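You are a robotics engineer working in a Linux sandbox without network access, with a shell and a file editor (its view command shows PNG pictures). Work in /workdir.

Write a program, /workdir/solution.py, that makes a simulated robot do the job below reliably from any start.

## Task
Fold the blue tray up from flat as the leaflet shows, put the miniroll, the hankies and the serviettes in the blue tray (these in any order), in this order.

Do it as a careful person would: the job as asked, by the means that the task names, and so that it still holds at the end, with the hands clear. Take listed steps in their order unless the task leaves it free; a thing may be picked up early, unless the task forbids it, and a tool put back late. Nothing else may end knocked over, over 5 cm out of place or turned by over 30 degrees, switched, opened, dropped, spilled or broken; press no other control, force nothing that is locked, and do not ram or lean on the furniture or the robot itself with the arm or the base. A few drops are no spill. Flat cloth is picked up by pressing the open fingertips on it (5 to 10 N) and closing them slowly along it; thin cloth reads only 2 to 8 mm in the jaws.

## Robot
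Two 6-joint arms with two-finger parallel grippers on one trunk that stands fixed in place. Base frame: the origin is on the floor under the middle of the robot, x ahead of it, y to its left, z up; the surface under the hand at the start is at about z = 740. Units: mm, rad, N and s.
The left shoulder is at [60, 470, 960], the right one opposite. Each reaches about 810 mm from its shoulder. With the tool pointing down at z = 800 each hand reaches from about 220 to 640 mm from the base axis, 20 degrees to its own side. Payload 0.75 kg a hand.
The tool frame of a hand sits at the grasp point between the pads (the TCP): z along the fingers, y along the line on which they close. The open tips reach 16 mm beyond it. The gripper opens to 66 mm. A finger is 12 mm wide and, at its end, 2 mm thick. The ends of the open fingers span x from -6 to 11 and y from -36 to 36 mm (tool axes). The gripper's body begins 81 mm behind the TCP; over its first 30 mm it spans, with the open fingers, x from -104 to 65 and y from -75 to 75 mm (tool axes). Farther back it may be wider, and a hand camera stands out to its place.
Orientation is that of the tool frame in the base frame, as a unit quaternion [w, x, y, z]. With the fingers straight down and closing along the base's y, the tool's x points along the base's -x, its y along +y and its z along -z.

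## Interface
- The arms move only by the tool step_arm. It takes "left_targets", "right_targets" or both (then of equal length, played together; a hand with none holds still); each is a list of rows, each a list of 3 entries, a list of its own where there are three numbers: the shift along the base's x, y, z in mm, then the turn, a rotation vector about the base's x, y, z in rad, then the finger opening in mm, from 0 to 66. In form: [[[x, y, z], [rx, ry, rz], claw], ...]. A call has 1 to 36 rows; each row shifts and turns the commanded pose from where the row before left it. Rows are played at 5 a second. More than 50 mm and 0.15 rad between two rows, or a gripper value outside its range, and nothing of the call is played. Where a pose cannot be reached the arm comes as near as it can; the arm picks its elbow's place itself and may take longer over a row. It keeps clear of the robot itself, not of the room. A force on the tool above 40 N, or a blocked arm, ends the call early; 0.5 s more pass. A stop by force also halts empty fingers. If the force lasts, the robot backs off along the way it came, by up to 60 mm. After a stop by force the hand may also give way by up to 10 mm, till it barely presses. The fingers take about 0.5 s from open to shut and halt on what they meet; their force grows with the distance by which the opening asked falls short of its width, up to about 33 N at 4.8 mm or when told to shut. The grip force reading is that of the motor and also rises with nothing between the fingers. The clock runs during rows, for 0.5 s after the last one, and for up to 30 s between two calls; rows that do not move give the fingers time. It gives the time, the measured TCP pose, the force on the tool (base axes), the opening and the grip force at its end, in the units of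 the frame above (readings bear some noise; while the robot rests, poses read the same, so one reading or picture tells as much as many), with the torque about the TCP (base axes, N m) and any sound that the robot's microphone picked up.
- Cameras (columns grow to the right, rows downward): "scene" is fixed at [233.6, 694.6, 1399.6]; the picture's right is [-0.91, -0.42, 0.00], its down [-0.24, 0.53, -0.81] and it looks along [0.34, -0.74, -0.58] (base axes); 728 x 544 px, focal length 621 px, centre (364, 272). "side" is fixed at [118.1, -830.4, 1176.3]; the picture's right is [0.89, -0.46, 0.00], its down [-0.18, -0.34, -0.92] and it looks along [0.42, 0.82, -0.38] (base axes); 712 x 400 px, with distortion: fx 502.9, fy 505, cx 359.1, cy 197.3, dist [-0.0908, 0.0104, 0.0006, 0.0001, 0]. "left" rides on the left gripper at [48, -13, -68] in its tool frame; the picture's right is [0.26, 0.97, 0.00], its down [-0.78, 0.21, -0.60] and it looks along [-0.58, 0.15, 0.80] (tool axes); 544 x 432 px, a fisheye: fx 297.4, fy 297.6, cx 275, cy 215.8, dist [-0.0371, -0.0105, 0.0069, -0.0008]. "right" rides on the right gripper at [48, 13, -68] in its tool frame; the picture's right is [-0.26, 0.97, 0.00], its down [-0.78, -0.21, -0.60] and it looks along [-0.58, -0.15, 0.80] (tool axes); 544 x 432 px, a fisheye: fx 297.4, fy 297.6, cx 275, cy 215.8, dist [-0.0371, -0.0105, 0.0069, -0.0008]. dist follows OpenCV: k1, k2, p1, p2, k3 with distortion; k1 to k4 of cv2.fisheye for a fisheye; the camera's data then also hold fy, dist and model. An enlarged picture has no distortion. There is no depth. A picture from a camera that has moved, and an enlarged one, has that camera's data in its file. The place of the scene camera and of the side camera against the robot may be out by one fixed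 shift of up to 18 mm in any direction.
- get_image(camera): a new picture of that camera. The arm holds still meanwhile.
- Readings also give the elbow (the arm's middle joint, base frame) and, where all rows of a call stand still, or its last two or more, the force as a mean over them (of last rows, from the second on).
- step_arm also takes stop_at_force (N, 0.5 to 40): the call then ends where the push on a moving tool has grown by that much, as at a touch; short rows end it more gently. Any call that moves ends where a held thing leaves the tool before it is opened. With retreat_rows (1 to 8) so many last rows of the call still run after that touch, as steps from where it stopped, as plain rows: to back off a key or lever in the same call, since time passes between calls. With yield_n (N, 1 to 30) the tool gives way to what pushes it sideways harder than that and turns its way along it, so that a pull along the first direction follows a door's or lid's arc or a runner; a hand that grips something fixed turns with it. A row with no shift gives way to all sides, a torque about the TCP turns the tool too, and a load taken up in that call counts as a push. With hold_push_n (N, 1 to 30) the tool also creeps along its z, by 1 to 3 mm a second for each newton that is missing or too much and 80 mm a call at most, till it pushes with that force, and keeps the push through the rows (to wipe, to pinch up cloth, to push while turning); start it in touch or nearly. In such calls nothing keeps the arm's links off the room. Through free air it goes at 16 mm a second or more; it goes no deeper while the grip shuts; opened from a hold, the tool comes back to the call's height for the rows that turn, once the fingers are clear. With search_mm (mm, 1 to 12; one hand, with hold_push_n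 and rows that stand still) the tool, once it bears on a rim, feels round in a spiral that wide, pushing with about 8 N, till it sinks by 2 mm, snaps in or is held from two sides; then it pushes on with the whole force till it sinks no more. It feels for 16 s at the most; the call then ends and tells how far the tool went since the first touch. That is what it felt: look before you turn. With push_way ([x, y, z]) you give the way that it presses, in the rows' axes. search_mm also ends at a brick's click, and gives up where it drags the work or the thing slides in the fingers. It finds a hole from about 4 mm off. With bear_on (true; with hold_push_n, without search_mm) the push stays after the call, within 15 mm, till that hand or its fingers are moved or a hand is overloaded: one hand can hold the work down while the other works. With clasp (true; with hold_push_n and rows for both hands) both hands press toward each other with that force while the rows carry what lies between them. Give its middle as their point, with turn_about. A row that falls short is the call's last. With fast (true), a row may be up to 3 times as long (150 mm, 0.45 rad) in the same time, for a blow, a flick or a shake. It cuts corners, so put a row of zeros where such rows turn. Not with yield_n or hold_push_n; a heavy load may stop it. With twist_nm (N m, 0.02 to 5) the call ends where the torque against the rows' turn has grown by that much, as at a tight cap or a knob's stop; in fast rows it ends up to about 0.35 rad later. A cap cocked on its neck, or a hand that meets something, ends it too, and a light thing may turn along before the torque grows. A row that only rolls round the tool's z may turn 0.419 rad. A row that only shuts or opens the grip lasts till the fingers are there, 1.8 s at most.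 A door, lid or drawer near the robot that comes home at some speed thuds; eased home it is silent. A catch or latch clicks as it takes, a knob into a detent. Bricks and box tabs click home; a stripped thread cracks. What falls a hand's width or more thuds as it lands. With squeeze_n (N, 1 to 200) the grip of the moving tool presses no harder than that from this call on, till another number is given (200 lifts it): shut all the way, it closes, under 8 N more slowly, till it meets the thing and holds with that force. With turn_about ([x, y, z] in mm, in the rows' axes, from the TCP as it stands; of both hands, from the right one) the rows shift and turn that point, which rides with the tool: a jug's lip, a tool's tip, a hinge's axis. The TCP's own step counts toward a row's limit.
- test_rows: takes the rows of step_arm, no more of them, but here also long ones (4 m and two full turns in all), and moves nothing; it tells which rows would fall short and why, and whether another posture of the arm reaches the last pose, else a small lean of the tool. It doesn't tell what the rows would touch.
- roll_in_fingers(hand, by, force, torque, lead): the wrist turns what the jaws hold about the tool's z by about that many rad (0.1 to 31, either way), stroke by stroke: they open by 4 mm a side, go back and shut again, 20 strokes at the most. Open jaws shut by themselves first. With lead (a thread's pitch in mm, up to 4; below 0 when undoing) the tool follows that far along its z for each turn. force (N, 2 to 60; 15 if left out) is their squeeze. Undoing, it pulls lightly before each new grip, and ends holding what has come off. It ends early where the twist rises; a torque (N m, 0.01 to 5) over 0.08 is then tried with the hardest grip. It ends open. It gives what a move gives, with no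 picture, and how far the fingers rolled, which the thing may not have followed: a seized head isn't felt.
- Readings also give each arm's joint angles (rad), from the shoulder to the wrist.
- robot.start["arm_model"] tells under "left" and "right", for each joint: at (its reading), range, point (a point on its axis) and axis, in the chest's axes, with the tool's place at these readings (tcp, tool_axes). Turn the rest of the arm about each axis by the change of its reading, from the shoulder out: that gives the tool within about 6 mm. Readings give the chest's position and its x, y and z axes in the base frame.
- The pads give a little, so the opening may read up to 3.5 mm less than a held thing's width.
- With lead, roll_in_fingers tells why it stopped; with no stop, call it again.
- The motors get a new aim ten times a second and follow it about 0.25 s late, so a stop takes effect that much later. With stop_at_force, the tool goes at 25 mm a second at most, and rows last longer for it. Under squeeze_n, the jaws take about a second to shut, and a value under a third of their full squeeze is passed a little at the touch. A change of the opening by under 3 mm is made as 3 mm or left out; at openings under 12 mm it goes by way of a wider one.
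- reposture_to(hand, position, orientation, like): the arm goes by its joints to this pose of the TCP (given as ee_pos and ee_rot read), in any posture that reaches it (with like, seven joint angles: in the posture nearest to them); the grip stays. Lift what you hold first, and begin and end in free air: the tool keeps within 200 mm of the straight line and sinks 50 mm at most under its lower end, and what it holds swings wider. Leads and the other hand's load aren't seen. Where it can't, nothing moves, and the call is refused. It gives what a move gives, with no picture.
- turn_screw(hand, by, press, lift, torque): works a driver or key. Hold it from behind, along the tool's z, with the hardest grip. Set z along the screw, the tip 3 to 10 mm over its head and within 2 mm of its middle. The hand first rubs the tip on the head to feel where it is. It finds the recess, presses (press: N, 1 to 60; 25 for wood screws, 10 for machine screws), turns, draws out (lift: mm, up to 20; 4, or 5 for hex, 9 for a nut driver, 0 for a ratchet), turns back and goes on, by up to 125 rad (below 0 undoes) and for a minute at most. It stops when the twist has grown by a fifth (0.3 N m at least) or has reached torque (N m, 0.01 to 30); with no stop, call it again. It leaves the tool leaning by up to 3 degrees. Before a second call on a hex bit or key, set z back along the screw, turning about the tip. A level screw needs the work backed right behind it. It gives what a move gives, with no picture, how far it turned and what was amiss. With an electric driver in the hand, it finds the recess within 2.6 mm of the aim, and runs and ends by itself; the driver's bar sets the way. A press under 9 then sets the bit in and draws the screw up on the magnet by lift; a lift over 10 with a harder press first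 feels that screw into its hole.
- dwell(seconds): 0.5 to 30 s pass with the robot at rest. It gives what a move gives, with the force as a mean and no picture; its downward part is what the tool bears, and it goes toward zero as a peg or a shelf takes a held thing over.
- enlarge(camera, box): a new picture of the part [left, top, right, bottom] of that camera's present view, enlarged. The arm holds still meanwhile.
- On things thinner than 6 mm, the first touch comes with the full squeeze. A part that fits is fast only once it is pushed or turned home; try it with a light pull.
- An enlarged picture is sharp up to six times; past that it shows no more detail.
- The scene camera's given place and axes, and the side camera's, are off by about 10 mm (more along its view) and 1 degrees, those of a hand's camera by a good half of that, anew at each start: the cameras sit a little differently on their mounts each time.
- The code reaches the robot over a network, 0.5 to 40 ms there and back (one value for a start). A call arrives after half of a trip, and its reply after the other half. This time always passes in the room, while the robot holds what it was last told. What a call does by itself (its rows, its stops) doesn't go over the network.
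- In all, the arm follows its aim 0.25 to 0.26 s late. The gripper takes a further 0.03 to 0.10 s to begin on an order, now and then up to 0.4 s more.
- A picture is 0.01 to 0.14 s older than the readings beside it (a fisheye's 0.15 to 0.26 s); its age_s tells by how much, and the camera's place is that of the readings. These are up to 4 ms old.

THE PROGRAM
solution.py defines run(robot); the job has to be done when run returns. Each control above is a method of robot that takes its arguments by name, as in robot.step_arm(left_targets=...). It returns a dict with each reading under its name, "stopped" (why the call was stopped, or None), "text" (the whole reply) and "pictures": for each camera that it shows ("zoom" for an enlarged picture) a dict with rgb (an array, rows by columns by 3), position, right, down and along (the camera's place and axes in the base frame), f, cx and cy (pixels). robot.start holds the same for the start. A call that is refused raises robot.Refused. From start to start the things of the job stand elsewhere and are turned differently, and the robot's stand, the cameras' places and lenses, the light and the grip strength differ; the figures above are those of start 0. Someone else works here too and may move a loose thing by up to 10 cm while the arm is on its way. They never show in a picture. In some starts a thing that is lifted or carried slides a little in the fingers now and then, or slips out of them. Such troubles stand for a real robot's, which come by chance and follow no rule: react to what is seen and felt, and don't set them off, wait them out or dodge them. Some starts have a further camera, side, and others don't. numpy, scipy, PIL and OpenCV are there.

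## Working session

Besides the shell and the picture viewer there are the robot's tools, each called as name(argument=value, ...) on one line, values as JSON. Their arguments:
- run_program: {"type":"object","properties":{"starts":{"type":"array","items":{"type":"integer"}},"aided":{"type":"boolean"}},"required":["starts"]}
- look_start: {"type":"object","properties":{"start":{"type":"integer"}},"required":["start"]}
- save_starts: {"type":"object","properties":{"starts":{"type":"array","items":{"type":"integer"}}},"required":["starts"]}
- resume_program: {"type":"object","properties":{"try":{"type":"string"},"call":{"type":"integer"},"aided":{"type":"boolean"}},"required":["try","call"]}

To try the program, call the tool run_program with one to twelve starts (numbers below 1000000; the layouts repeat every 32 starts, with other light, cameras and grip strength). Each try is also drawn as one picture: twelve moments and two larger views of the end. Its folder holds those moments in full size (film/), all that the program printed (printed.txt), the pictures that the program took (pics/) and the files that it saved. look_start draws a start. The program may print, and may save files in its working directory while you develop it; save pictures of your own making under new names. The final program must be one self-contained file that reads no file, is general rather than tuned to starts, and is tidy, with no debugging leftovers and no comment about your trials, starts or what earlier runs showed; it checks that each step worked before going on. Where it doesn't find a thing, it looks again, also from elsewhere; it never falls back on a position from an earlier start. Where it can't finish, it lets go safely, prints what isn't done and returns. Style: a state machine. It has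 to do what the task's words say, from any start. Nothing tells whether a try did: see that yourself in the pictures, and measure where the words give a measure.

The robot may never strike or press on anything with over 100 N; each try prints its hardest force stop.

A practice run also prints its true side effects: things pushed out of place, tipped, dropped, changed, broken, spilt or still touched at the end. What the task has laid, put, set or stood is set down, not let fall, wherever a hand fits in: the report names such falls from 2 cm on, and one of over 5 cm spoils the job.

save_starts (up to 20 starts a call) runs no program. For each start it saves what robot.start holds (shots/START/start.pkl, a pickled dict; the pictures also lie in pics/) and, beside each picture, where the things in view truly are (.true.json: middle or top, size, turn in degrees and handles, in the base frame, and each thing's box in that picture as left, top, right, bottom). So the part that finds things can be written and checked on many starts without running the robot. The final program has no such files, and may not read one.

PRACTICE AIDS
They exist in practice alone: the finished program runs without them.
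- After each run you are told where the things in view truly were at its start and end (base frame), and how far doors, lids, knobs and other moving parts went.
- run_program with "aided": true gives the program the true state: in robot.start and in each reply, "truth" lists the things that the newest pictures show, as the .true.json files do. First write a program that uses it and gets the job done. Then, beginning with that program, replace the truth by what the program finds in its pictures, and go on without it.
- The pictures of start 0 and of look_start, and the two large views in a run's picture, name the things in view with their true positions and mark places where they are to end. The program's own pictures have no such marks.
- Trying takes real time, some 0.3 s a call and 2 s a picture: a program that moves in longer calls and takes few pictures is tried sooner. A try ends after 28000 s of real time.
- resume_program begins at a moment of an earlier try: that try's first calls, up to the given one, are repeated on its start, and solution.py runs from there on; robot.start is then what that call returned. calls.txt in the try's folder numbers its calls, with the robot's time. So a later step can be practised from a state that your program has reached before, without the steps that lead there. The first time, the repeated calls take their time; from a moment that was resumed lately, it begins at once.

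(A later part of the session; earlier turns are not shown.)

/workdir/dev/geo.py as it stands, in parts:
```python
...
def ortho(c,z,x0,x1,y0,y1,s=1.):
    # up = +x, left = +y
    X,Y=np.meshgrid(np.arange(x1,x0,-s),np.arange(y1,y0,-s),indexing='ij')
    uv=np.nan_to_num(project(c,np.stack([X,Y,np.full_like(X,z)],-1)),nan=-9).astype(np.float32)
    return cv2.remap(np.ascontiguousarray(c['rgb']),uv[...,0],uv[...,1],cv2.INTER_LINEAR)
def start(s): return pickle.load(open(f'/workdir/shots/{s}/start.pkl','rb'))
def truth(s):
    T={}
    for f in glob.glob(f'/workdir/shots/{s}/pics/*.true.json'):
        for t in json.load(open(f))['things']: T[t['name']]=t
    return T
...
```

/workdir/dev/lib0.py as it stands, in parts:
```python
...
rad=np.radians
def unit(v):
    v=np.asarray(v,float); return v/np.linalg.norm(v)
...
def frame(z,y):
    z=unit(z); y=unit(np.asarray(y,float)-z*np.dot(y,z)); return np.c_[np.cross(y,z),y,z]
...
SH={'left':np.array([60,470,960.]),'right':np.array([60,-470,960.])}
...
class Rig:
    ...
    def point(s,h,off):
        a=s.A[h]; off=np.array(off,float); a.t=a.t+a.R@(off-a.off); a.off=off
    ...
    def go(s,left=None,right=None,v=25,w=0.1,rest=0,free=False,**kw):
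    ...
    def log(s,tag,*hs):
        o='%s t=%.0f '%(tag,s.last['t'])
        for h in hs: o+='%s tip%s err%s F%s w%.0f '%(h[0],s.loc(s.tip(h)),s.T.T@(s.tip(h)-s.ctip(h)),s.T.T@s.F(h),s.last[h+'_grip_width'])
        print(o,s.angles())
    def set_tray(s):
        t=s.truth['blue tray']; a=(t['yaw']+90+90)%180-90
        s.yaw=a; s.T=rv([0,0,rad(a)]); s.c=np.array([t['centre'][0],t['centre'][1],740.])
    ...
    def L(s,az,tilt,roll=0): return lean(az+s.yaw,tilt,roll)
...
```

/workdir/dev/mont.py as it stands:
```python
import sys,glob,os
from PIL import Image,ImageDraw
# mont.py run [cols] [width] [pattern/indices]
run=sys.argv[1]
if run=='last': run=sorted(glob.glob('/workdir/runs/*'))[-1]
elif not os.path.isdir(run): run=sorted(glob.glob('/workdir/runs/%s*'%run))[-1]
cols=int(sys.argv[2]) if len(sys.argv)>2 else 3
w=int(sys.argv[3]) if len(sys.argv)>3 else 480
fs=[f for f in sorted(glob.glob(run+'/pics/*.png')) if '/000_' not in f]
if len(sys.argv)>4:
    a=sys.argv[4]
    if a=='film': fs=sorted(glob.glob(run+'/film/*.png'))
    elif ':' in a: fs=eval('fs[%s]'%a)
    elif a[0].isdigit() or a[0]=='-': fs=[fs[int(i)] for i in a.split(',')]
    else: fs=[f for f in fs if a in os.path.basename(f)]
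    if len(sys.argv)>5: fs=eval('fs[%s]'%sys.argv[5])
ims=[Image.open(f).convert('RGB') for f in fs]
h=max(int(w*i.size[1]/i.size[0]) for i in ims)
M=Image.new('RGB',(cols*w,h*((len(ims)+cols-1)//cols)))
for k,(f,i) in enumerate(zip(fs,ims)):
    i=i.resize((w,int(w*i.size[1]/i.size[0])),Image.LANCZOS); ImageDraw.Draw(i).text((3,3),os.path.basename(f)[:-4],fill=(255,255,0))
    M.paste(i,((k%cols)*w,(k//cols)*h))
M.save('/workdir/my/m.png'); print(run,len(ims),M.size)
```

```bash
cd /workdir; python3 dev/mont.py last 3 500
```

```text
/workdir/runs/014_start0 12 (1500, 1116)
```

View /workdir/my/m.png

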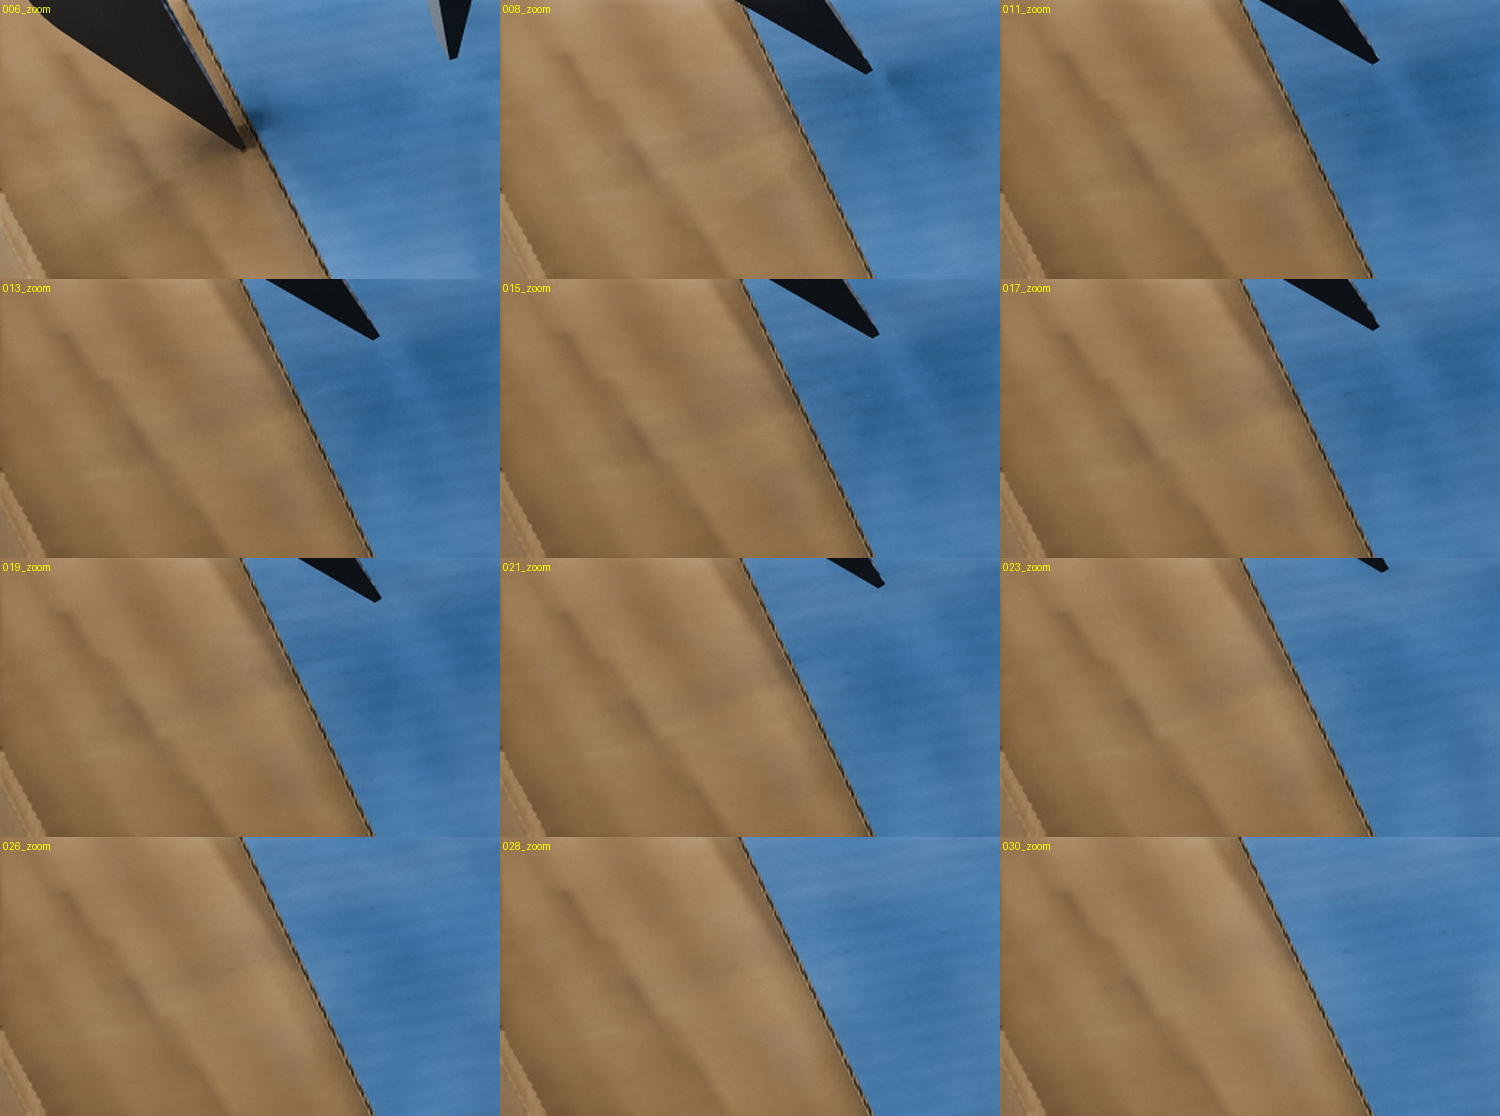

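```bash
cd /workdir; ls; ls dev; cat dev/lib0.py
```

```text
dev
my
pics
runs
shots
solution.py
start0
e1.py
e2.py
e3.py
e4.py
geo.py
id.py
id2.py
kin.py
lib0.py
mk.sh
mont.py
import numpy as np, time, json
from scipy.spatial.transform import Rotation as Rot
np.set_printoptions(precision=1,suppress=True,linewidth=200)
rad=np.radians
def unit(v):
    v=np.asarray(v,float); return v/np.linalg.norm(v)
def quat2R(q): return Rot.from_quat([q[1],q[2],q[3],q[0]]).as_matrix()
def R2quat(R):
    q=Rot.from_matrix(R).as_quat(); return [float(q[3]),float(q[0]),float(q[1]),float(q[2])]
def rv(v): return Rot.from_rotvec(v).as_matrix()
def logR(R): return Rot.from_matrix(R).as_rotvec()
def frame(z,y):
    z=unit(z); y=unit(np.asarray(y,float)-z*np.dot(y,z)); return np.c_[np.cross(y,z),y,z]
def lean(az,tilt,roll=0):
    """tool leaning by tilt deg toward azimuth az; roll 0: jaws close level, across the lean"""
    a,t=rad(az),rad(tilt)
    z=[np.cos(a)*np.sin(t),np.sin(a)*np.sin(t),-np.cos(t)]
    return frame(z,[-np.sin(a),np.cos(a),0])@rv([0,0,rad(roll)])
SH={'left':np.array([60,470,960.]),'right':np.array([60,-470,960.])}
J6=[0,1,3,4,5,6]
def Ry(a): c,s=np.cos(a),np.sin(a); return np.array([[c,0,s],[0,1,0],[-s,0,c]])
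def Rx(a): c,s=np.cos(a),np.sin(a); return np.array([[1,0,0],[0,c,-s],[0,s,c]])
def Rz(a): c,s=np.cos(a),np.sin(a); return np.array([[c,-s,0],[s,c,0],[0,0,1]])
TOOL0=np.array([[0,0,1],[0,1,0],[-1,0,0.]])
UPPER,FORE,HAND,CRANK=305.9,300.,199.8,0.1974
LIM=np.array([[-3.05,3.05],[-1.81,1.2217],[.035,3.1],[-3.05,3.05],[-1.83,2.19],[-3.05,3.05]])
class Kin:
    def __init__(s,h): s.m=-1 if h=='left' else 1; s.sh=SH[h]
    def chain(s,q):
        A=Rz(s.m*q[0]); el=s.sh+A@Ry(q[1]+CRANK)@[0,0,UPPER]
        B=A@Ry(q[1]+q[2]-np.pi/2); wr=el+B[:,0]*FORE
        C=B@Rx(s.m*q[3]); D=C@Ry(q[4]); R=D@Rx(s.m*q[5])@TOOL0
        ax=np.array([s.m*A[:,2],A[:,1],A[:,1],s.m*B[:,0],C[:,1],s.m*D[:,0]])
        return wr+R[:,2]*HAND,R,ax,np.array([s.sh,s.sh,el,wr,wr,wr])
    def fk(s,q):
        p,R,ax,pt=s.chain(q); return p,R,np.r_[np.cross(ax,p-pt).T,ax.T]
    def ik(s,p,R,near=None):
        w=p-R[:,2]*HAND-s.sh; r=np.hypot(w[0],w[1]); d=min(np.hypot(r,w[2]),UPPER+FORE-.01)
        az=np.arctan2(w[1],w[0])
        a=np.arctan2(r,w[2])-np.arccos((UPPER**2+d*d-FORE**2)/(2*UPPER*d))
        b=np.pi-np.arccos((UPPER**2+FORE**2-d*d)/(2*UPPER*FORE))
        q2=a-CRANK; q3=b+CRANK
        M=(Rz(az)@Ry(q2+q3-np.pi/2)).T@R@TOOL0.T
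        q5=np.arccos(np.clip(M[0,0],-1,1)); q4=np.arctan2(M[1,0],-M[2,0]); q6=np.arctan2(M[0,1],M[0,2])
        q=np.array([s.m*az,q2,q3,s.m*q4,q5,s.m*q6])
        if near is not None:
            c=[q,q*[1,1,1,1,-1,1]+[0,0,0,np.pi,0,np.pi]]
            for x in c: x[3:]=near[3:]+(x[3:]-near[3:]+np.pi)%(2*np.pi)-np.pi
            q=min(c,key=lambda x:abs(x-near).sum())
        return q
    def margin(s,q): return min((q-LIM[:,0]).min(),(LIM[:,1]-q).min())
PLAY=np.array([3.5,13,10,3,6,3])*1e-3
KP=np.array([60,140,170,15,30,10.])
class Arm:
    def __init__(s,h,r):
        s.h=h; s.K=Kin(h); s.q=np.array(r[h+'_joint angles'])[J6]
        s.p=np.array(r[h+'_ee_pos']); s.R=quat2R(r[h+'_ee_rot']); s.g=r[h+'_grip_width']
        s.off=np.array([0,0,16.]); s.t=s.p+s.R@s.off; s.F=np.zeros(3)
        s.cp,s.cR=s.p.copy(),s.R.copy(); s.s=np.zeros(6); s.bp=np.zeros(3); s.bR=np.zeros(3)
    def aim(s,t,R,F):
        q=s.K.ik(t-R@s.off,R,s.q); s.s=np.clip(s.s+(q-s.q)/0.002,-1,1); s.q=q
        _,_,J=s.K.fk(q); Jt=(J[:3]+np.cross(J[3:].T,R@s.off).T)/1000
        p,Q,_=s.K.fk(q+PLAY*s.s+Jt.T@F/KP)
        s.t,s.R,s.F=t,R,F
        return p+s.bp,rv(s.bR)@Q
    def plan(s,wps,v,w):
        t,R,g,F=s.t,s.R,s.g,s.F; out=[]
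        for wp in wps:
            wp=list(wp)+[None]*4
            t2=t if wp[0] is None else np.asarray(wp[0],float)
            R2=R if wp[1] is None else wp[1]
            g2=g if wp[2] is None else wp[2]
            F2=F if wp[3] is None else np.asarray(wp[3],float)
            d=logR(R2@R.T)
            if np.linalg.norm(d)>.5:
                qa=s.K.ik(t-R@s.off,R,s.q); qb=s.K.ik(t2-R2@s.off,R2)
                n=int(np.ceil(max(np.linalg.norm(t2-t)/v,np.linalg.norm(d)/w,abs(qb-qa).max()/w)))
                for i in range(1,n+1): out.append((t+(t2-t)*i/n,s.K.fk(qa+(qb-qa)*i/n)[1],g2,F+(F2-F)*i/n))
                t,R,g,F=t2,R2,g2,F2; continue
            n=max(1,int(np.ceil(np.linalg.norm(t2-t)/v)),int(np.ceil(np.linalg.norm(d)/w)),int(np.ceil(np.linalg.norm(F2-F)/3)))
            for i in range(1,n+1): out.append((t+(t2-t)*i/n,rv(d*i/n)@R,g2,F+(F2-F)*i/n))
            t,R,g,F=t2,R2,g2,F2
        return out
    def rows(s,pl):
        out=[]
        for t,R,g,F in pl:
            p,Q=s.aim(t,R,F); s.g=g
            d=p-s.cp; a=logR(Q@s.cR.T)
            d*=min(1,49.5/max(np.linalg.norm(d),1e-9)); a*=min(1,.149/max(np.linalg.norm(a),1e-9))
            out.append([[float(x) for x in d],[float(x) for x in a],float(g)]); s.cp=s.cp+d; s.cR=rv(a)@s.cR
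        return out
class Rig:
    def __init__(s,robot,model=None):
        s.r=robot; s.last=robot.start; s.truth={}
        s.take(robot.start)
        s.A={h:Arm(h,s.last) for h in SH}
    def take(s,r):
        if 'left_ee_pos' in r: s.last=r
        for t in r.get('truth',[]) or []: s.truth[t['name']]=t
        s.seen=[t['name'] for t in r.get('truth',[]) or []]
        return r
    def pos(s,h): return np.array(s.last[h+'_ee_pos'])
    def R(s,h): return quat2R(s.last[h+'_ee_rot'])
    def tip(s,h): return s.pos(h)+s.R(h)@s.A[h].off
    def point(s,h,off):
        a=s.A[h]; off=np.array(off,float); a.t=a.t+a.R@(off-a.off); a.off=off
    def ctip(s,h): return s.A[h].t.copy()
    def F(s,h): return np.array(s.last[h+'_contact_force'])
    def resync(s,h):
        a=s.A[h]; a.cp,a.cR=s.pos(h),s.R(h); a.t,a.R=s.tip(h),s.R(h); a.F=np.zeros(3); a.s*=0
        a.q=np.array(s.last[h+'_joint angles'])[J6]
    def go(s,left=None,right=None,v=25,w=0.1,rest=0,free=False,**kw):
        P={h:s.A[h].plan(W,v,w) for h,W in (('left',left),('right',right)) if W}
        n=max(len(p) for p in P.values())+rest
        for p in P.values(): p+= [p[-1]]*(n-len(p))
        for i in range(0,n,36):
            r=s.take(s.r.step_arm(**{h+'_targets':s.A[h].rows(pl[i:i+36]) for h,pl in P.items()},**kw))
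            extra=[l for l in r['text'].split('\n') if not l.startswith(('left_','right_','t:','chest','left joints','right joints','stops so far'))]
            if extra: print('   !!',' | '.join(extra)[:300])
            if r['stopped']:
                for h in P: s.resync(h)
                return r
        if free:
            for h in P:
                a=s.A[h]; e=logR(a.R@s.R(h).T); a.bR+=.7*e; a.bp+=.7*(a.t-a.R@a.off-s.pos(h))
        return r
    def best(s,h,t,R):
        K=s.A[h].K; return min((R,R@Rz(np.pi)),key=lambda Q:abs(K.ik(t-16*Q[:,2],Q)[5]))
    def angles(s):
        N=['front wall','back wall','left front ear','left back ear','right front ear','right back ear','left outer wall','left wall top','left inner wall','right outer wall','right wall top','right inner wall']
        o=[]
        for n in N:
            t=s.truth.get('blue tray '+n)
            if t and abs(t['now'])>1.5: o.append(''.join(x[0] for x in n.split())+('=' if 'blue tray '+n in s.seen else '~')+'%.1f'%t['now'])
        t=s.truth.get('blue tray',{})
        return ' '.join(o)+' | %s %s t%s'%(t.get('centre'),t.get('yaw'),t.get('tilt'))
    def log(s,tag,*hs):
        o='%s t=%.0f '%(tag,s.last['t'])
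        for h in hs: o+='%s tip%s err%s F%s w%.0f '%(h[0],s.loc(s.tip(h)),s.T.T@(s.tip(h)-s.ctip(h)),s.T.T@s.F(h),s.last[h+'_grip_width'])
        print(o,s.angles())
    def set_tray(s):
        t=s.truth['blue tray']; a=(t['yaw']+90+90)%180-90
        s.yaw=a; s.T=rv([0,0,rad(a)]); s.c=np.array([t['centre'][0],t['centre'][1],740.])
    def P(s,x,y,z): return s.c+s.T@np.array([x,y,z],float)
    def loc(s,p): return s.T.T@(p-s.c)
    def L(s,az,tilt,roll=0): return lean(az+s.yaw,tilt,roll)
    def snap(s,cam,pt=None,size=120):
        if pt is None: return s.take(s.r.get_image(camera=cam))
        c=s.r.start['pictures'][cam]; d=np.asarray(pt)-c['position']
        u=c['cx']+c['f']*d@c['right']/(d@c['along']); v=c['cy']+c['f']*d@c['down']/(d@c['along'])
        k=c['f']*size/(d@c['along']); H,W=c['rgb'].shape[:2]
        box=[int(max(0,u-k)),int(max(0,v-k*H/W)),int(min(W,u+k)),int(min(H,v+k*H/W))]
        return s.take(s.r.enlarge(camera=cam,box=box))
```

```bash
cd /workdir; cat dev/e2.py; echo ------; cat dev/e4.py; echo -----; cat dev/geo.py; cat dev/mont.py; cat dev/mk.sh
```

```text
def lift(g,h,hinge,d,length,N,tilt,angles,G=30,back=True):
    P=g.P; V=lambda *a:g.T@np.array(a,float)
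    d=np.array([d[0],d[1],0.]); D=V(*d); H=P(hinge[0],hinge[1],0); Z=np.array([0,0,1.])
    R=g.best(h,H-D*length,g.L(np.degrees(np.arctan2(d[1],d[0])),tilt,90)); sg=-np.sign(R[:,1]@D); g.point(h,[0,sg*G/2,16])
    o=H-D*(length+10)
    g.go(**{h:[(o+Z*90,R,G,[0,0,0]),(o+Z*30,)]},free=True)
    g.go(**{h:[(o+Z*15,)]},free=True,v=8)
    g.go(**{h:[(o,),(None,None,None,-2*Z),(H-D*length,None,None,3*D-2*Z),(None,None,None,N*D-Z)]},v=4); g.log('edge',h)
    for a in angles:
        c,s=np.cos(rad(a)),np.sin(rad(a))
        g.go(**{h:[(H+length*(Z*s-D*c),None,None,N*c*(D*c-Z*s)+2*(Z*c+D*s))]},v=4)
    g.log('lift%d'%a,h)
    g.go(**{h:[(None,None,None,[0,0,0]),(g.ctip(h)-D*50+Z*10,)]}); g.log('off',h)

def over(g,h,hinge,d,r,tilt,angles,a0=20):
    P=g.P; V=lambda *a:g.T@np.array(a,float)
    d=np.array([d[0],d[1],0.]); D=V(*d); H=P(hinge[0],hinge[1],0); Z=np.array([0,0,1.])
    R=g.best(h,H,g.L(np.degrees(np.arctan2(d[1],d[0])),tilt,90)); g.point(h,[0,0,16])
    g.go(**{h:[(H-D*85+Z*60,R,0,[0,0,0]),(H-D*75+Z*12,)]},free=True,v=15)
    W=[]
    for a in range(a0,max(angles)+1,10):
        c,s=np.cos(rad(a)),np.sin(rad(a))
        W.append((H+r*(Z*s-D*c)+Z*3*(a>140),None,None,min(4,a/40)*(Z*c+D*s)))
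        if a in angles: g.go(**{h:W},v=8); W=[]; g.log('over%d'%a,h)
    g.go(**{h:[(H+D*10+Z*60,None,None,[0,0,0]),(H-D*50+Z*100,)]},v=12); g.log('off',h)
def run(robot):
    g=Rig(robot); g.set_tray(); P=g.P; L=g.L; V=lambda *a:g.T@np.array(a,float)
    g.go(right=[(P(-10,-60,90),L(60,30),0),(P(-10,-60,40),)],free=True)
    g.go(right=[(P(-10,-60,20),)],free=True,v=10)
    g.go(right=[(P(-10,-60,6),),(None,None,None,V(0,0,-10))],v=5); g.log('hold','right')
    g.set_tray()
    lift(g,'left',(-97,105),(0,-1),60,4,20,(3,10,20,35,50,70,90))
    over(g,'left',(-97,105),(0,-1),42,20,(90,120,140,160,180))
    g.set_tray()
    lift(g,'left',(0,178),(0,-1),62,5,20,(3,10,20,35,50,70,90))
    g.snap('side',P(0,100,0),150)
    over(g,'left',(0,175),(0,-1),48,20,(90,120,140,160,180))
    g.take(robot.dwell(seconds=20)); g.log('wait')
    g.snap('side',P(0,100,0),150)
------
def lift(g,h,hinge,d,length,N,tilt,angles,G=30,back=True):
    P=g.P; V=lambda *a:g.T@np.array(a,float)
    d=np.array([d[0],d[1],0.]); D=V(*d); H=P(hinge[0],hinge[1],0); Z=np.array([0,0,1.])
    R=g.best(h,H-D*length,g.L(np.degrees(np.arctan2(d[1],d[0])),tilt,90)); sg=-np.sign(R[:,1]@D); g.point(h,[0,sg*G/2,16])
    o=H-D*(length+10)
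    g.go(**{h:[(o+Z*90,R,G,[0,0,0]),(o+Z*30,)]},free=True)
    g.go(**{h:[(o+Z*15,)]},free=True,v=8)
    g.go(**{h:[(o,),(None,None,None,-2*Z),(H-D*length,None,None,3*D-2*Z),(None,None,None,N*D-Z)]},v=4); g.log('edge',h)
    for a in angles:
        c,s=np.cos(rad(a)),np.sin(rad(a))
        g.go(**{h:[(H+length*(Z*s-D*c),None,None,N*c*(D*c-Z*s)+2*(Z*c+D*s))]},v=4)
    g.log('lift%d'%a,h)
    g.go(**{h:[(None,None,None,[0,0,0]),(g.ctip(h)-D*50+Z*10,)]}); g.log('off',h)

def over(g,h,hinge,d,r,tilt,angles,a0=20):
    P=g.P; V=lambda *a:g.T@np.array(a,float)
    d=np.array([d[0],d[1],0.]); D=V(*d); H=P(hinge[0],hinge[1],0); Z=np.array([0,0,1.])
    R=g.best(h,H,g.L(np.degrees(np.arctan2(d[1],d[0])),tilt,90)); g.point(h,[0,0,16])
    g.go(**{h:[(H-D*85+Z*60,R,0,[0,0,0]),(H-D*75+Z*12,)]},free=True,v=15)
    W=[]
    for a in range(a0,max(angles)+1,10):
        c,s=np.cos(rad(a)),np.sin(rad(a))
        W.append((H+r*(Z*s-D*c)+Z*3*(a>140),None,None,min(4,a/40)*(Z*c+D*s)))
        if a in angles: g.go(**{h:W},v=8); W=[]; g.log('over%d'%a,h)
    g.go(**{h:[(H+D*10+Z*60,None,None,[0,0,0]),(H-D*50+Z*100,)]},v=12); g.log('off',h)

def run(robot):
    g=Rig(robot); g.set_tray(); P=g.P; L=g.L; V=lambda *a:g.T@np.array(a,float)
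    R=L(0,14,90); G=40; sg=-np.sign(R[:,1]@V(1,0,0)); g.point('left',[0,sg*G/2,16])
    g.go(right=[(P(40,0,90),L(50,42),0),(P(40,0,40),)],left=[(P(-142,20,90),R,G),(P(-142,20,40),)],free=True)
    g.go(right=[(P(40,0,20),)],left=[(P(-142,20,20),)],free=True,v=10)
    g.go(right=[(P(40,0,6),),(None,None,None,V(0,0,-9))],left=[(P(-142,20,0),),(None,None,None,V(0,0,-1))],v=5)
    g.go(left=[(P(-130,20,0),None,None,V(3,0,-1)),(None,None,None,V(6,0,-1))],v=3);g.log('edge','left','right')
    p=g.tip('left')+[0,0,8]; g.snap('side',p,45)
    for a in (0,2,4,6,8,10,12,14,17,20,25):
        g.go(left=[(P(-66.5-63*np.cos(rad(a)),20,63*np.sin(rad(a))),None,None,V(6,0,0))],v=3); g.log('lift%d'%a,'left')
        g.snap('side',p,45)
-----
import numpy as np, cv2, pickle, json, glob
def project(c,P):
    d=np.asarray(P,float)-c['position']
    x,y,z=d@c['right'],d@c['down'],d@c['along']
    f=c['f']; fy=c.get('fy',f); m=c.get('model')
    if m=='fisheye':
        r=np.hypot(x,y); th=np.arctan2(r,z); k=c['dist']; t2=th*th
        s=th*(1+t2*(k[0]+t2*(k[1]+t2*(k[2]+t2*k[3]))))/np.maximum(r,1e-9)
        a,b=x*s,y*s
    else:
        z=np.where(z>1,z,np.nan); a,b=x/z,y/z
        if m=='radial':
            k1,k2,p1,p2,k3=c['dist']; r2=a*a+b*b; g=1+r2*(k1+r2*(k2+r2*k3))
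            a,b=a*g+2*p1*a*b+p2*(r2+2*a*a),b*g+p1*(r2+2*b*b)+2*p2*a*b
    return np.stack([c['cx']+f*a,c['cy']+fy*b],-1)
def ortho(c,z,x0,x1,y0,y1,s=1.):
    # up = +x, left = +y
    X,Y=np.meshgrid(np.arange(x1,x0,-s),np.arange(y1,y0,-s),indexing='ij')
    uv=np.nan_to_num(project(c,np.stack([X,Y,np.full_like(X,z)],-1)),nan=-9).astype(np.float32)
    return cv2.remap(np.ascontiguousarray(c['rgb']),uv[...,0],uv[...,1],cv2.INTER_LINEAR)
def start(s): return pickle.load(open(f'/workdir/shots/{s}/start.pkl','rb'))
def truth(s):
    T={}
    for f in glob.glob(f'/workdir/shots/{s}/pics/*.true.json'):
        for t in json.load(open(f))['things']: T[t['name']]=t
    return T
def loadpic(f):
    c=json.load(open(f[:-4]+'.json'))
    for k in ('position','right','down','along'): c[k]=np.array(c[k])
    c['rgb']=cv2.imread(f)[...,::-1].copy(); return c
import sys,glob,os
from PIL import Image,ImageDraw
# mont.py run [cols] [width] [pattern/indices]
run=sys.argv[1]
if run=='last': run=sorted(glob.glob('/workdir/runs/*'))[-1]
elif not os.path.isdir(run): run=sorted(glob.glob('/workdir/runs/%s*'%run))[-1]
cols=int(sys.argv[2]) if len(sys.argv)>2 else 3
w=int(sys.argv[3]) if len(sys.argv)>3 else 480
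fs=[f for f in sorted(glob.glob(run+'/pics/*.png')) if '/000_' not in f]
if len(sys.argv)>4:
    a=sys.argv[4]
    if a=='film': fs=sorted(glob.glob(run+'/film/*.png'))
    elif ':' in a: fs=eval('fs[%s]'%a)
    elif a[0].isdigit() or a[0]=='-': fs=[fs[int(i)] for i in a.split(',')]
    else: fs=[f for f in fs if a in os.path.basename(f)]
    if len(sys.argv)>5: fs=eval('fs[%s]'%sys.argv[5])
ims=[Image.open(f).convert('RGB') for f in fs]
h=max(int(w*i.size[1]/i.size[0]) for i in ims)
M=Image.new('RGB',(cols*w,h*((len(ims)+cols-1)//cols)))
for k,(f,i) in enumerate(zip(fs,ims)):
    i=i.resize((w,int(w*i.size[1]/i.size[0])),Image.LANCZOS); ImageDraw.Draw(i).text((3,3),os.path.basename(f)[:-4],fill=(255,255,0))
    M.paste(i,((k%cols)*w,(k//cols)*h))
M.save('/workdir/my/m.png'); print(run,len(ims),M.size)
#!/bin/bash
cat /workdir/dev/lib0.py "$1" > /workdir/solution.py
```

View /workdir/start0/pics/000_scene.png

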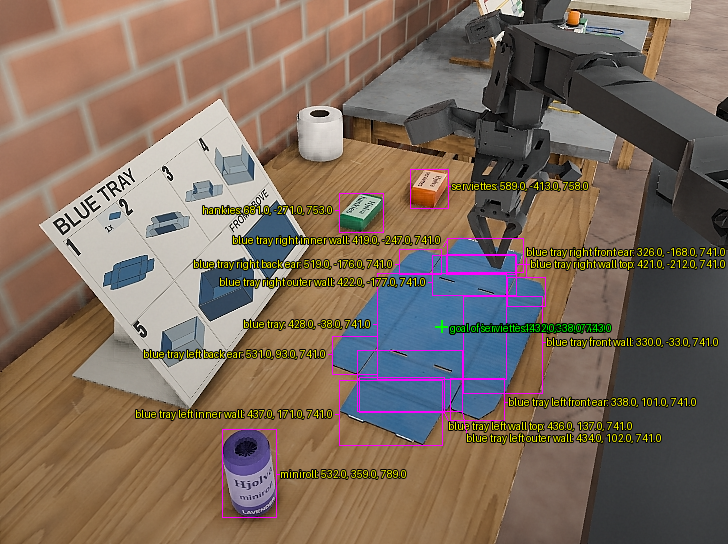

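```bash
cd /workdir; cat > dev/lay.py <<'E'
import sys; sys.path.insert(0,'dev')
from geo import *
T=truth(0)
for k,t in T.items(): print(k,{a:b for a,b in t.items() if a not in('name','box')})
ims=[]
for s in range(32):
    S=start(s); T=truth(s)
    best=None
    c=S['pictures']['scene']
    im=ortho(c,740,100,850,-620,620,4.)
    im=im.copy()
    def px(x,y): return (int((620-y)/4),int((850-x)/4))
    for n,col in (('miniroll',(255,0,255)),('hankies',(0,255,0)),('serviettes',(255,128,0))):
        if n in T:
            p=T[n]['centre']; cv2.circle(im,px(p[0],p[1]),10,col,1)
    xc=400
    pts=[(-130,-165),(-66,-165),(-66,-243),(66,-243),(66,-165),(130,-165),(130,165),(66,165),(66,243),(-66,243),(-66,165),(-130,165)]
    cv2.polylines(im,[np.array([px(xc+a,b) for a,b in pts])],True,(255,255,0),1)
    cv2.putText(im,str(s),(3,14),0,.5,(255,255,0),1)
    ims.append(im)
M=np.vstack([np.hstack(ims[i*4:i*4+4]) for i in range(8)])
cv2.imwrite('my/lay.png',M[...,::-1]); print(M.shape)
E
python3 dev/lay.py
```

```text
blue tray {'centre': [428.0, -38.0, 741.0], 'size': [216.0, 133.0, 3.0], 'yaw': -92.0, 'tilt': 0, 'foot_top_z': [740.0, 743.0]}
miniroll {'centre': [532.0, 359.0, 789.0], 'size': [52.0, 52.0, 98.0], 'yaw': -37.0, 'tilt': 0, 'foot_top_z': [740.0, 838.0]}
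blue tray inside {'top': [432.0, -38.0, 743.0], 'size': [172.0, 106.0], 'yaw': -92.0}
hankies {'centre': [681.0, -271.0, 753.0], 'size': [105.0, 50.0, 26.0], 'yaw': 89.0, 'tilt': 0, 'foot_top_z': [740.0, 766.0]}
serviettes {'centre': [589.0, -413.0, 758.0], 'size': [100.0, 52.0, 36.0], 'yaw': 93.0, 'tilt': 0, 'foot_top_z': [740.0, 776.0]}
blue tray left front ear {'centre': [338.0, 101.0, 741.0], 'handles': [[343.0, 126.0, 741.0]], 'moves': 'turns', 'axis': [1.0, -0.04, 0.0], 'pivot': [334.0, 71.0, 741.0], 'now': 0.0, 'shut_open': [90.0, 0.0]}
blue tray right wall top {'centre': [421.0, -212.0, 741.0], 'moves': 'turns', 'axis': [-1.0, 0.04, 0.0], 'pivot': [421.0, -209.0, 741.0], 'now': 0.0, 'shut_open': [90.0, 0.0]}
blue tray right front ear {'centre': [326.0, -168.0, 741.0], 'handles': [[329.0, -193.0, 741.0]], 'moves': 'turns', 'axis': [-1.0, 0.04, 0.0], 'pivot': [325.0, -138.0, 741.0], 'now': 0.0, 'shut_open': [90.0, 0.0]}
blue tray right outer wall {'centre': [422.0, -177.0, 741.0], 'moves': 'turns', 'axis': [-1.0, 0.04, 0.0], 'pivot': [424.0, -146.0, 741.0], 'now': 0.0, 'shut_open': [90.0, 0.0]}
blue tray left wall top {'centre': [436.0, 137.0, 741.0], 'moves': 'turns', 'axis': [1.0, -0.04, 0.0], 'pivot': [436.0, 134.0, 741.0], 'now': 0.0, 'shut_open': [90.0, 0.0]}
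blue tray right inner wall {'centre': [419.0, -247.0, 741.0], 'handles': [[418.0, -270.0, 741.0]], 'moves': 'turns', 'axis': [-1.0, 0.04, 0.0], 'pivot': [421.0, -216.0, 741.0], 'now': 0.0, 'shut_open': [90.0, 0.0]}
blue tray left outer wall {'centre': [434.0, 102.0, 741.0], 'moves': 'turns', 'axis': [1.0, -0.04, 0.0], 'pivot': [433.0, 71.0, 741.0], 'now': 0.0, 'shut_open': [90.0, 0.0]}
blue tray left inner wall {'centre': [437.0, 171.0, 741.0], 'handles': [[438.0, 195.0, 741.0]], 'moves': 'turns', 'axis': [1.0, -0.04, 0.0], 'pivot': [436.0, 140.0, 741.0], 'now': 0.0, 'shut_open': [90.0, 0.0]}
blue tray front wall {'centre': [330.0, -33.0, 741.0], 'moves': 'turns', 'axis': [0.04, 1.0, 0.0], 'pivot': [362.0, -35.0, 741.0], 'now': 0.0, 'shut_open': [90.0, 0.0]}
blue tray right back ear {'centre': [519.0, -176.0, 741.0], 'handles': [[514.0, -201.0, 741.0]], 'moves': 'turns', 'axis': [-1.0, 0.04, 0.0], 'pivot': [522.0, -147.0, 741.0], 'now': 0.0, 'shut_open': [90.0, 0.0]}
blue tray left back ear {'centre': [531.0, 93.0, 741.0], 'handles': [[528.0, 118.0, 741.0]], 'moves': 'turns', 'axis': [1.0, -0.04, 0.0], 'pivot': [532.0, 63.0, 741.0], 'now': 0.0, 'shut_open': [90.0, 0.0]}
(1504, 1240, 3)
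```

View /workdir/my/lay.png

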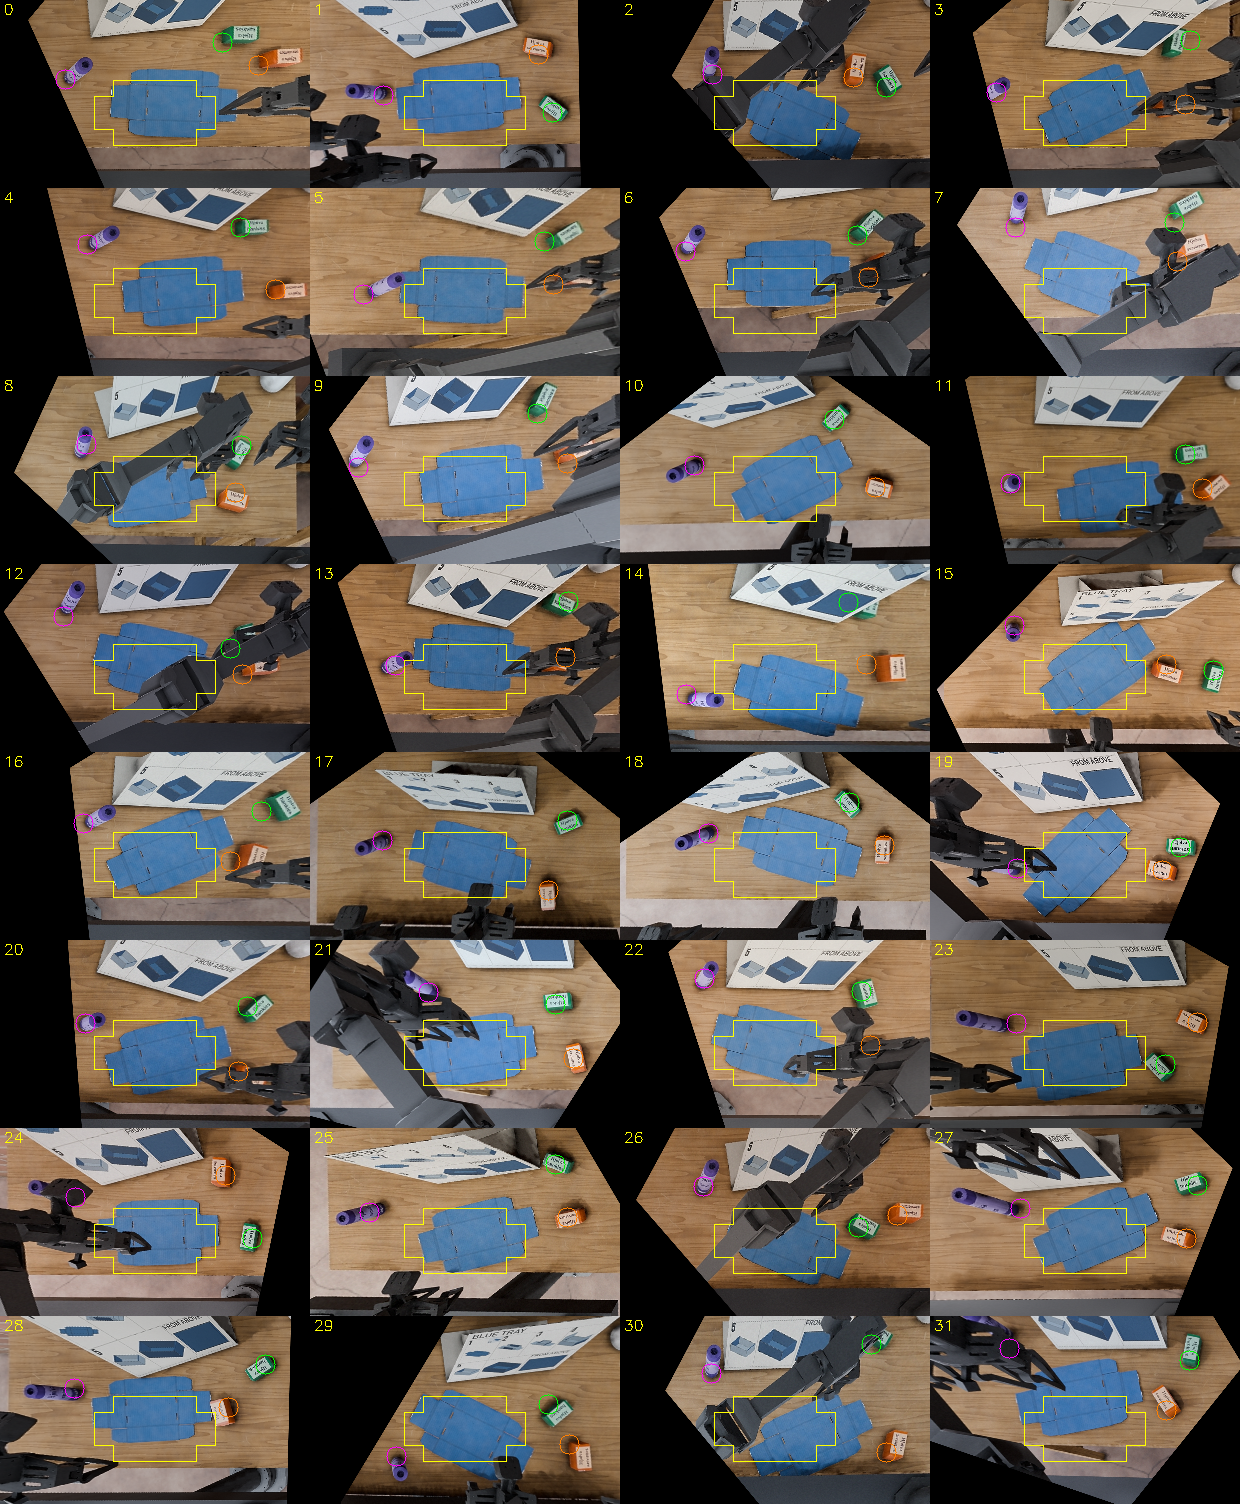

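```bash
cd /workdir; cat > dev/e5.py <<'E'
def trial(g,h,E,az,N,tin,tside,G=56,top=14,dz=-2):
    P=g.P; Z=np.array([0,0,1.]); D=g.T@np.array([np.cos(rad(az)),np.sin(rad(az)),0]); E=P(E[0],E[1],0)
    side=np.cross(Z,D); side*=np.sign(side@(E-SH[h]))
    z=unit(-Z+D*np.tan(rad(tin))+side*np.tan(rad(tside)))
    R=g.best(h,E,frame(z,np.cross(z,side))); sg=-np.sign(R[:,1]@D); g.point(h,[0,sg*G/2,16])
    o=E-D*10
    g.go(**{h:[(o+Z*40,R,G,[0,0,0]),(o+Z*20,)]},free=True,squeeze_n=N)
    g.go(**{h:[(o+Z*12,)]},free=True,v=8)
    g.go(**{h:[(o+Z*dz,),(E+Z*dz+D*2,)]},v=4); g.log('N%d %d/%d edge'%(N,tin,tside),h)
    g.go(**{h:[(None,None,0)]},squeeze_n=N); g.log('  shut',h)
    for zz in (4,9,top):
        g.go(**{h:[(E+Z*zz+D*2,)]},v=2,squeeze_n=N); g.log('  z%d'%zz,h)
    g.go(**{h:[(None,None,G),(o+Z*40-D*10,)]})
def run(robot):
    g=Rig(robot); g.set_tray(); P=g.P; L=g.L; V=lambda *a:g.T@np.array(a,float)
    g.go(right=[(P(10,-10,90),L(80,35),0),(P(10,-10,40),)],left=[(P(-142,20,120),)],free=True)
    g.go(right=[(P(10,-10,15),)],free=True,v=10)
    g.go(right=[(P(10,-10,3),)],v=5)
    g.go(right=[(None,)],rest=5,hold_push_n=12,push_way=[0,0,-1],bear_on=True); g.log('hold','right')
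    for N,tin,tside in ((4,8,0),(4,8,20),(6,8,20),(3,8,20)):
        g.set_tray()
        trial(g,'left',(-130.5,0),0,N,tin,tside)
E
dev/mk.sh dev/e5.py
```

```text
(no output)
```

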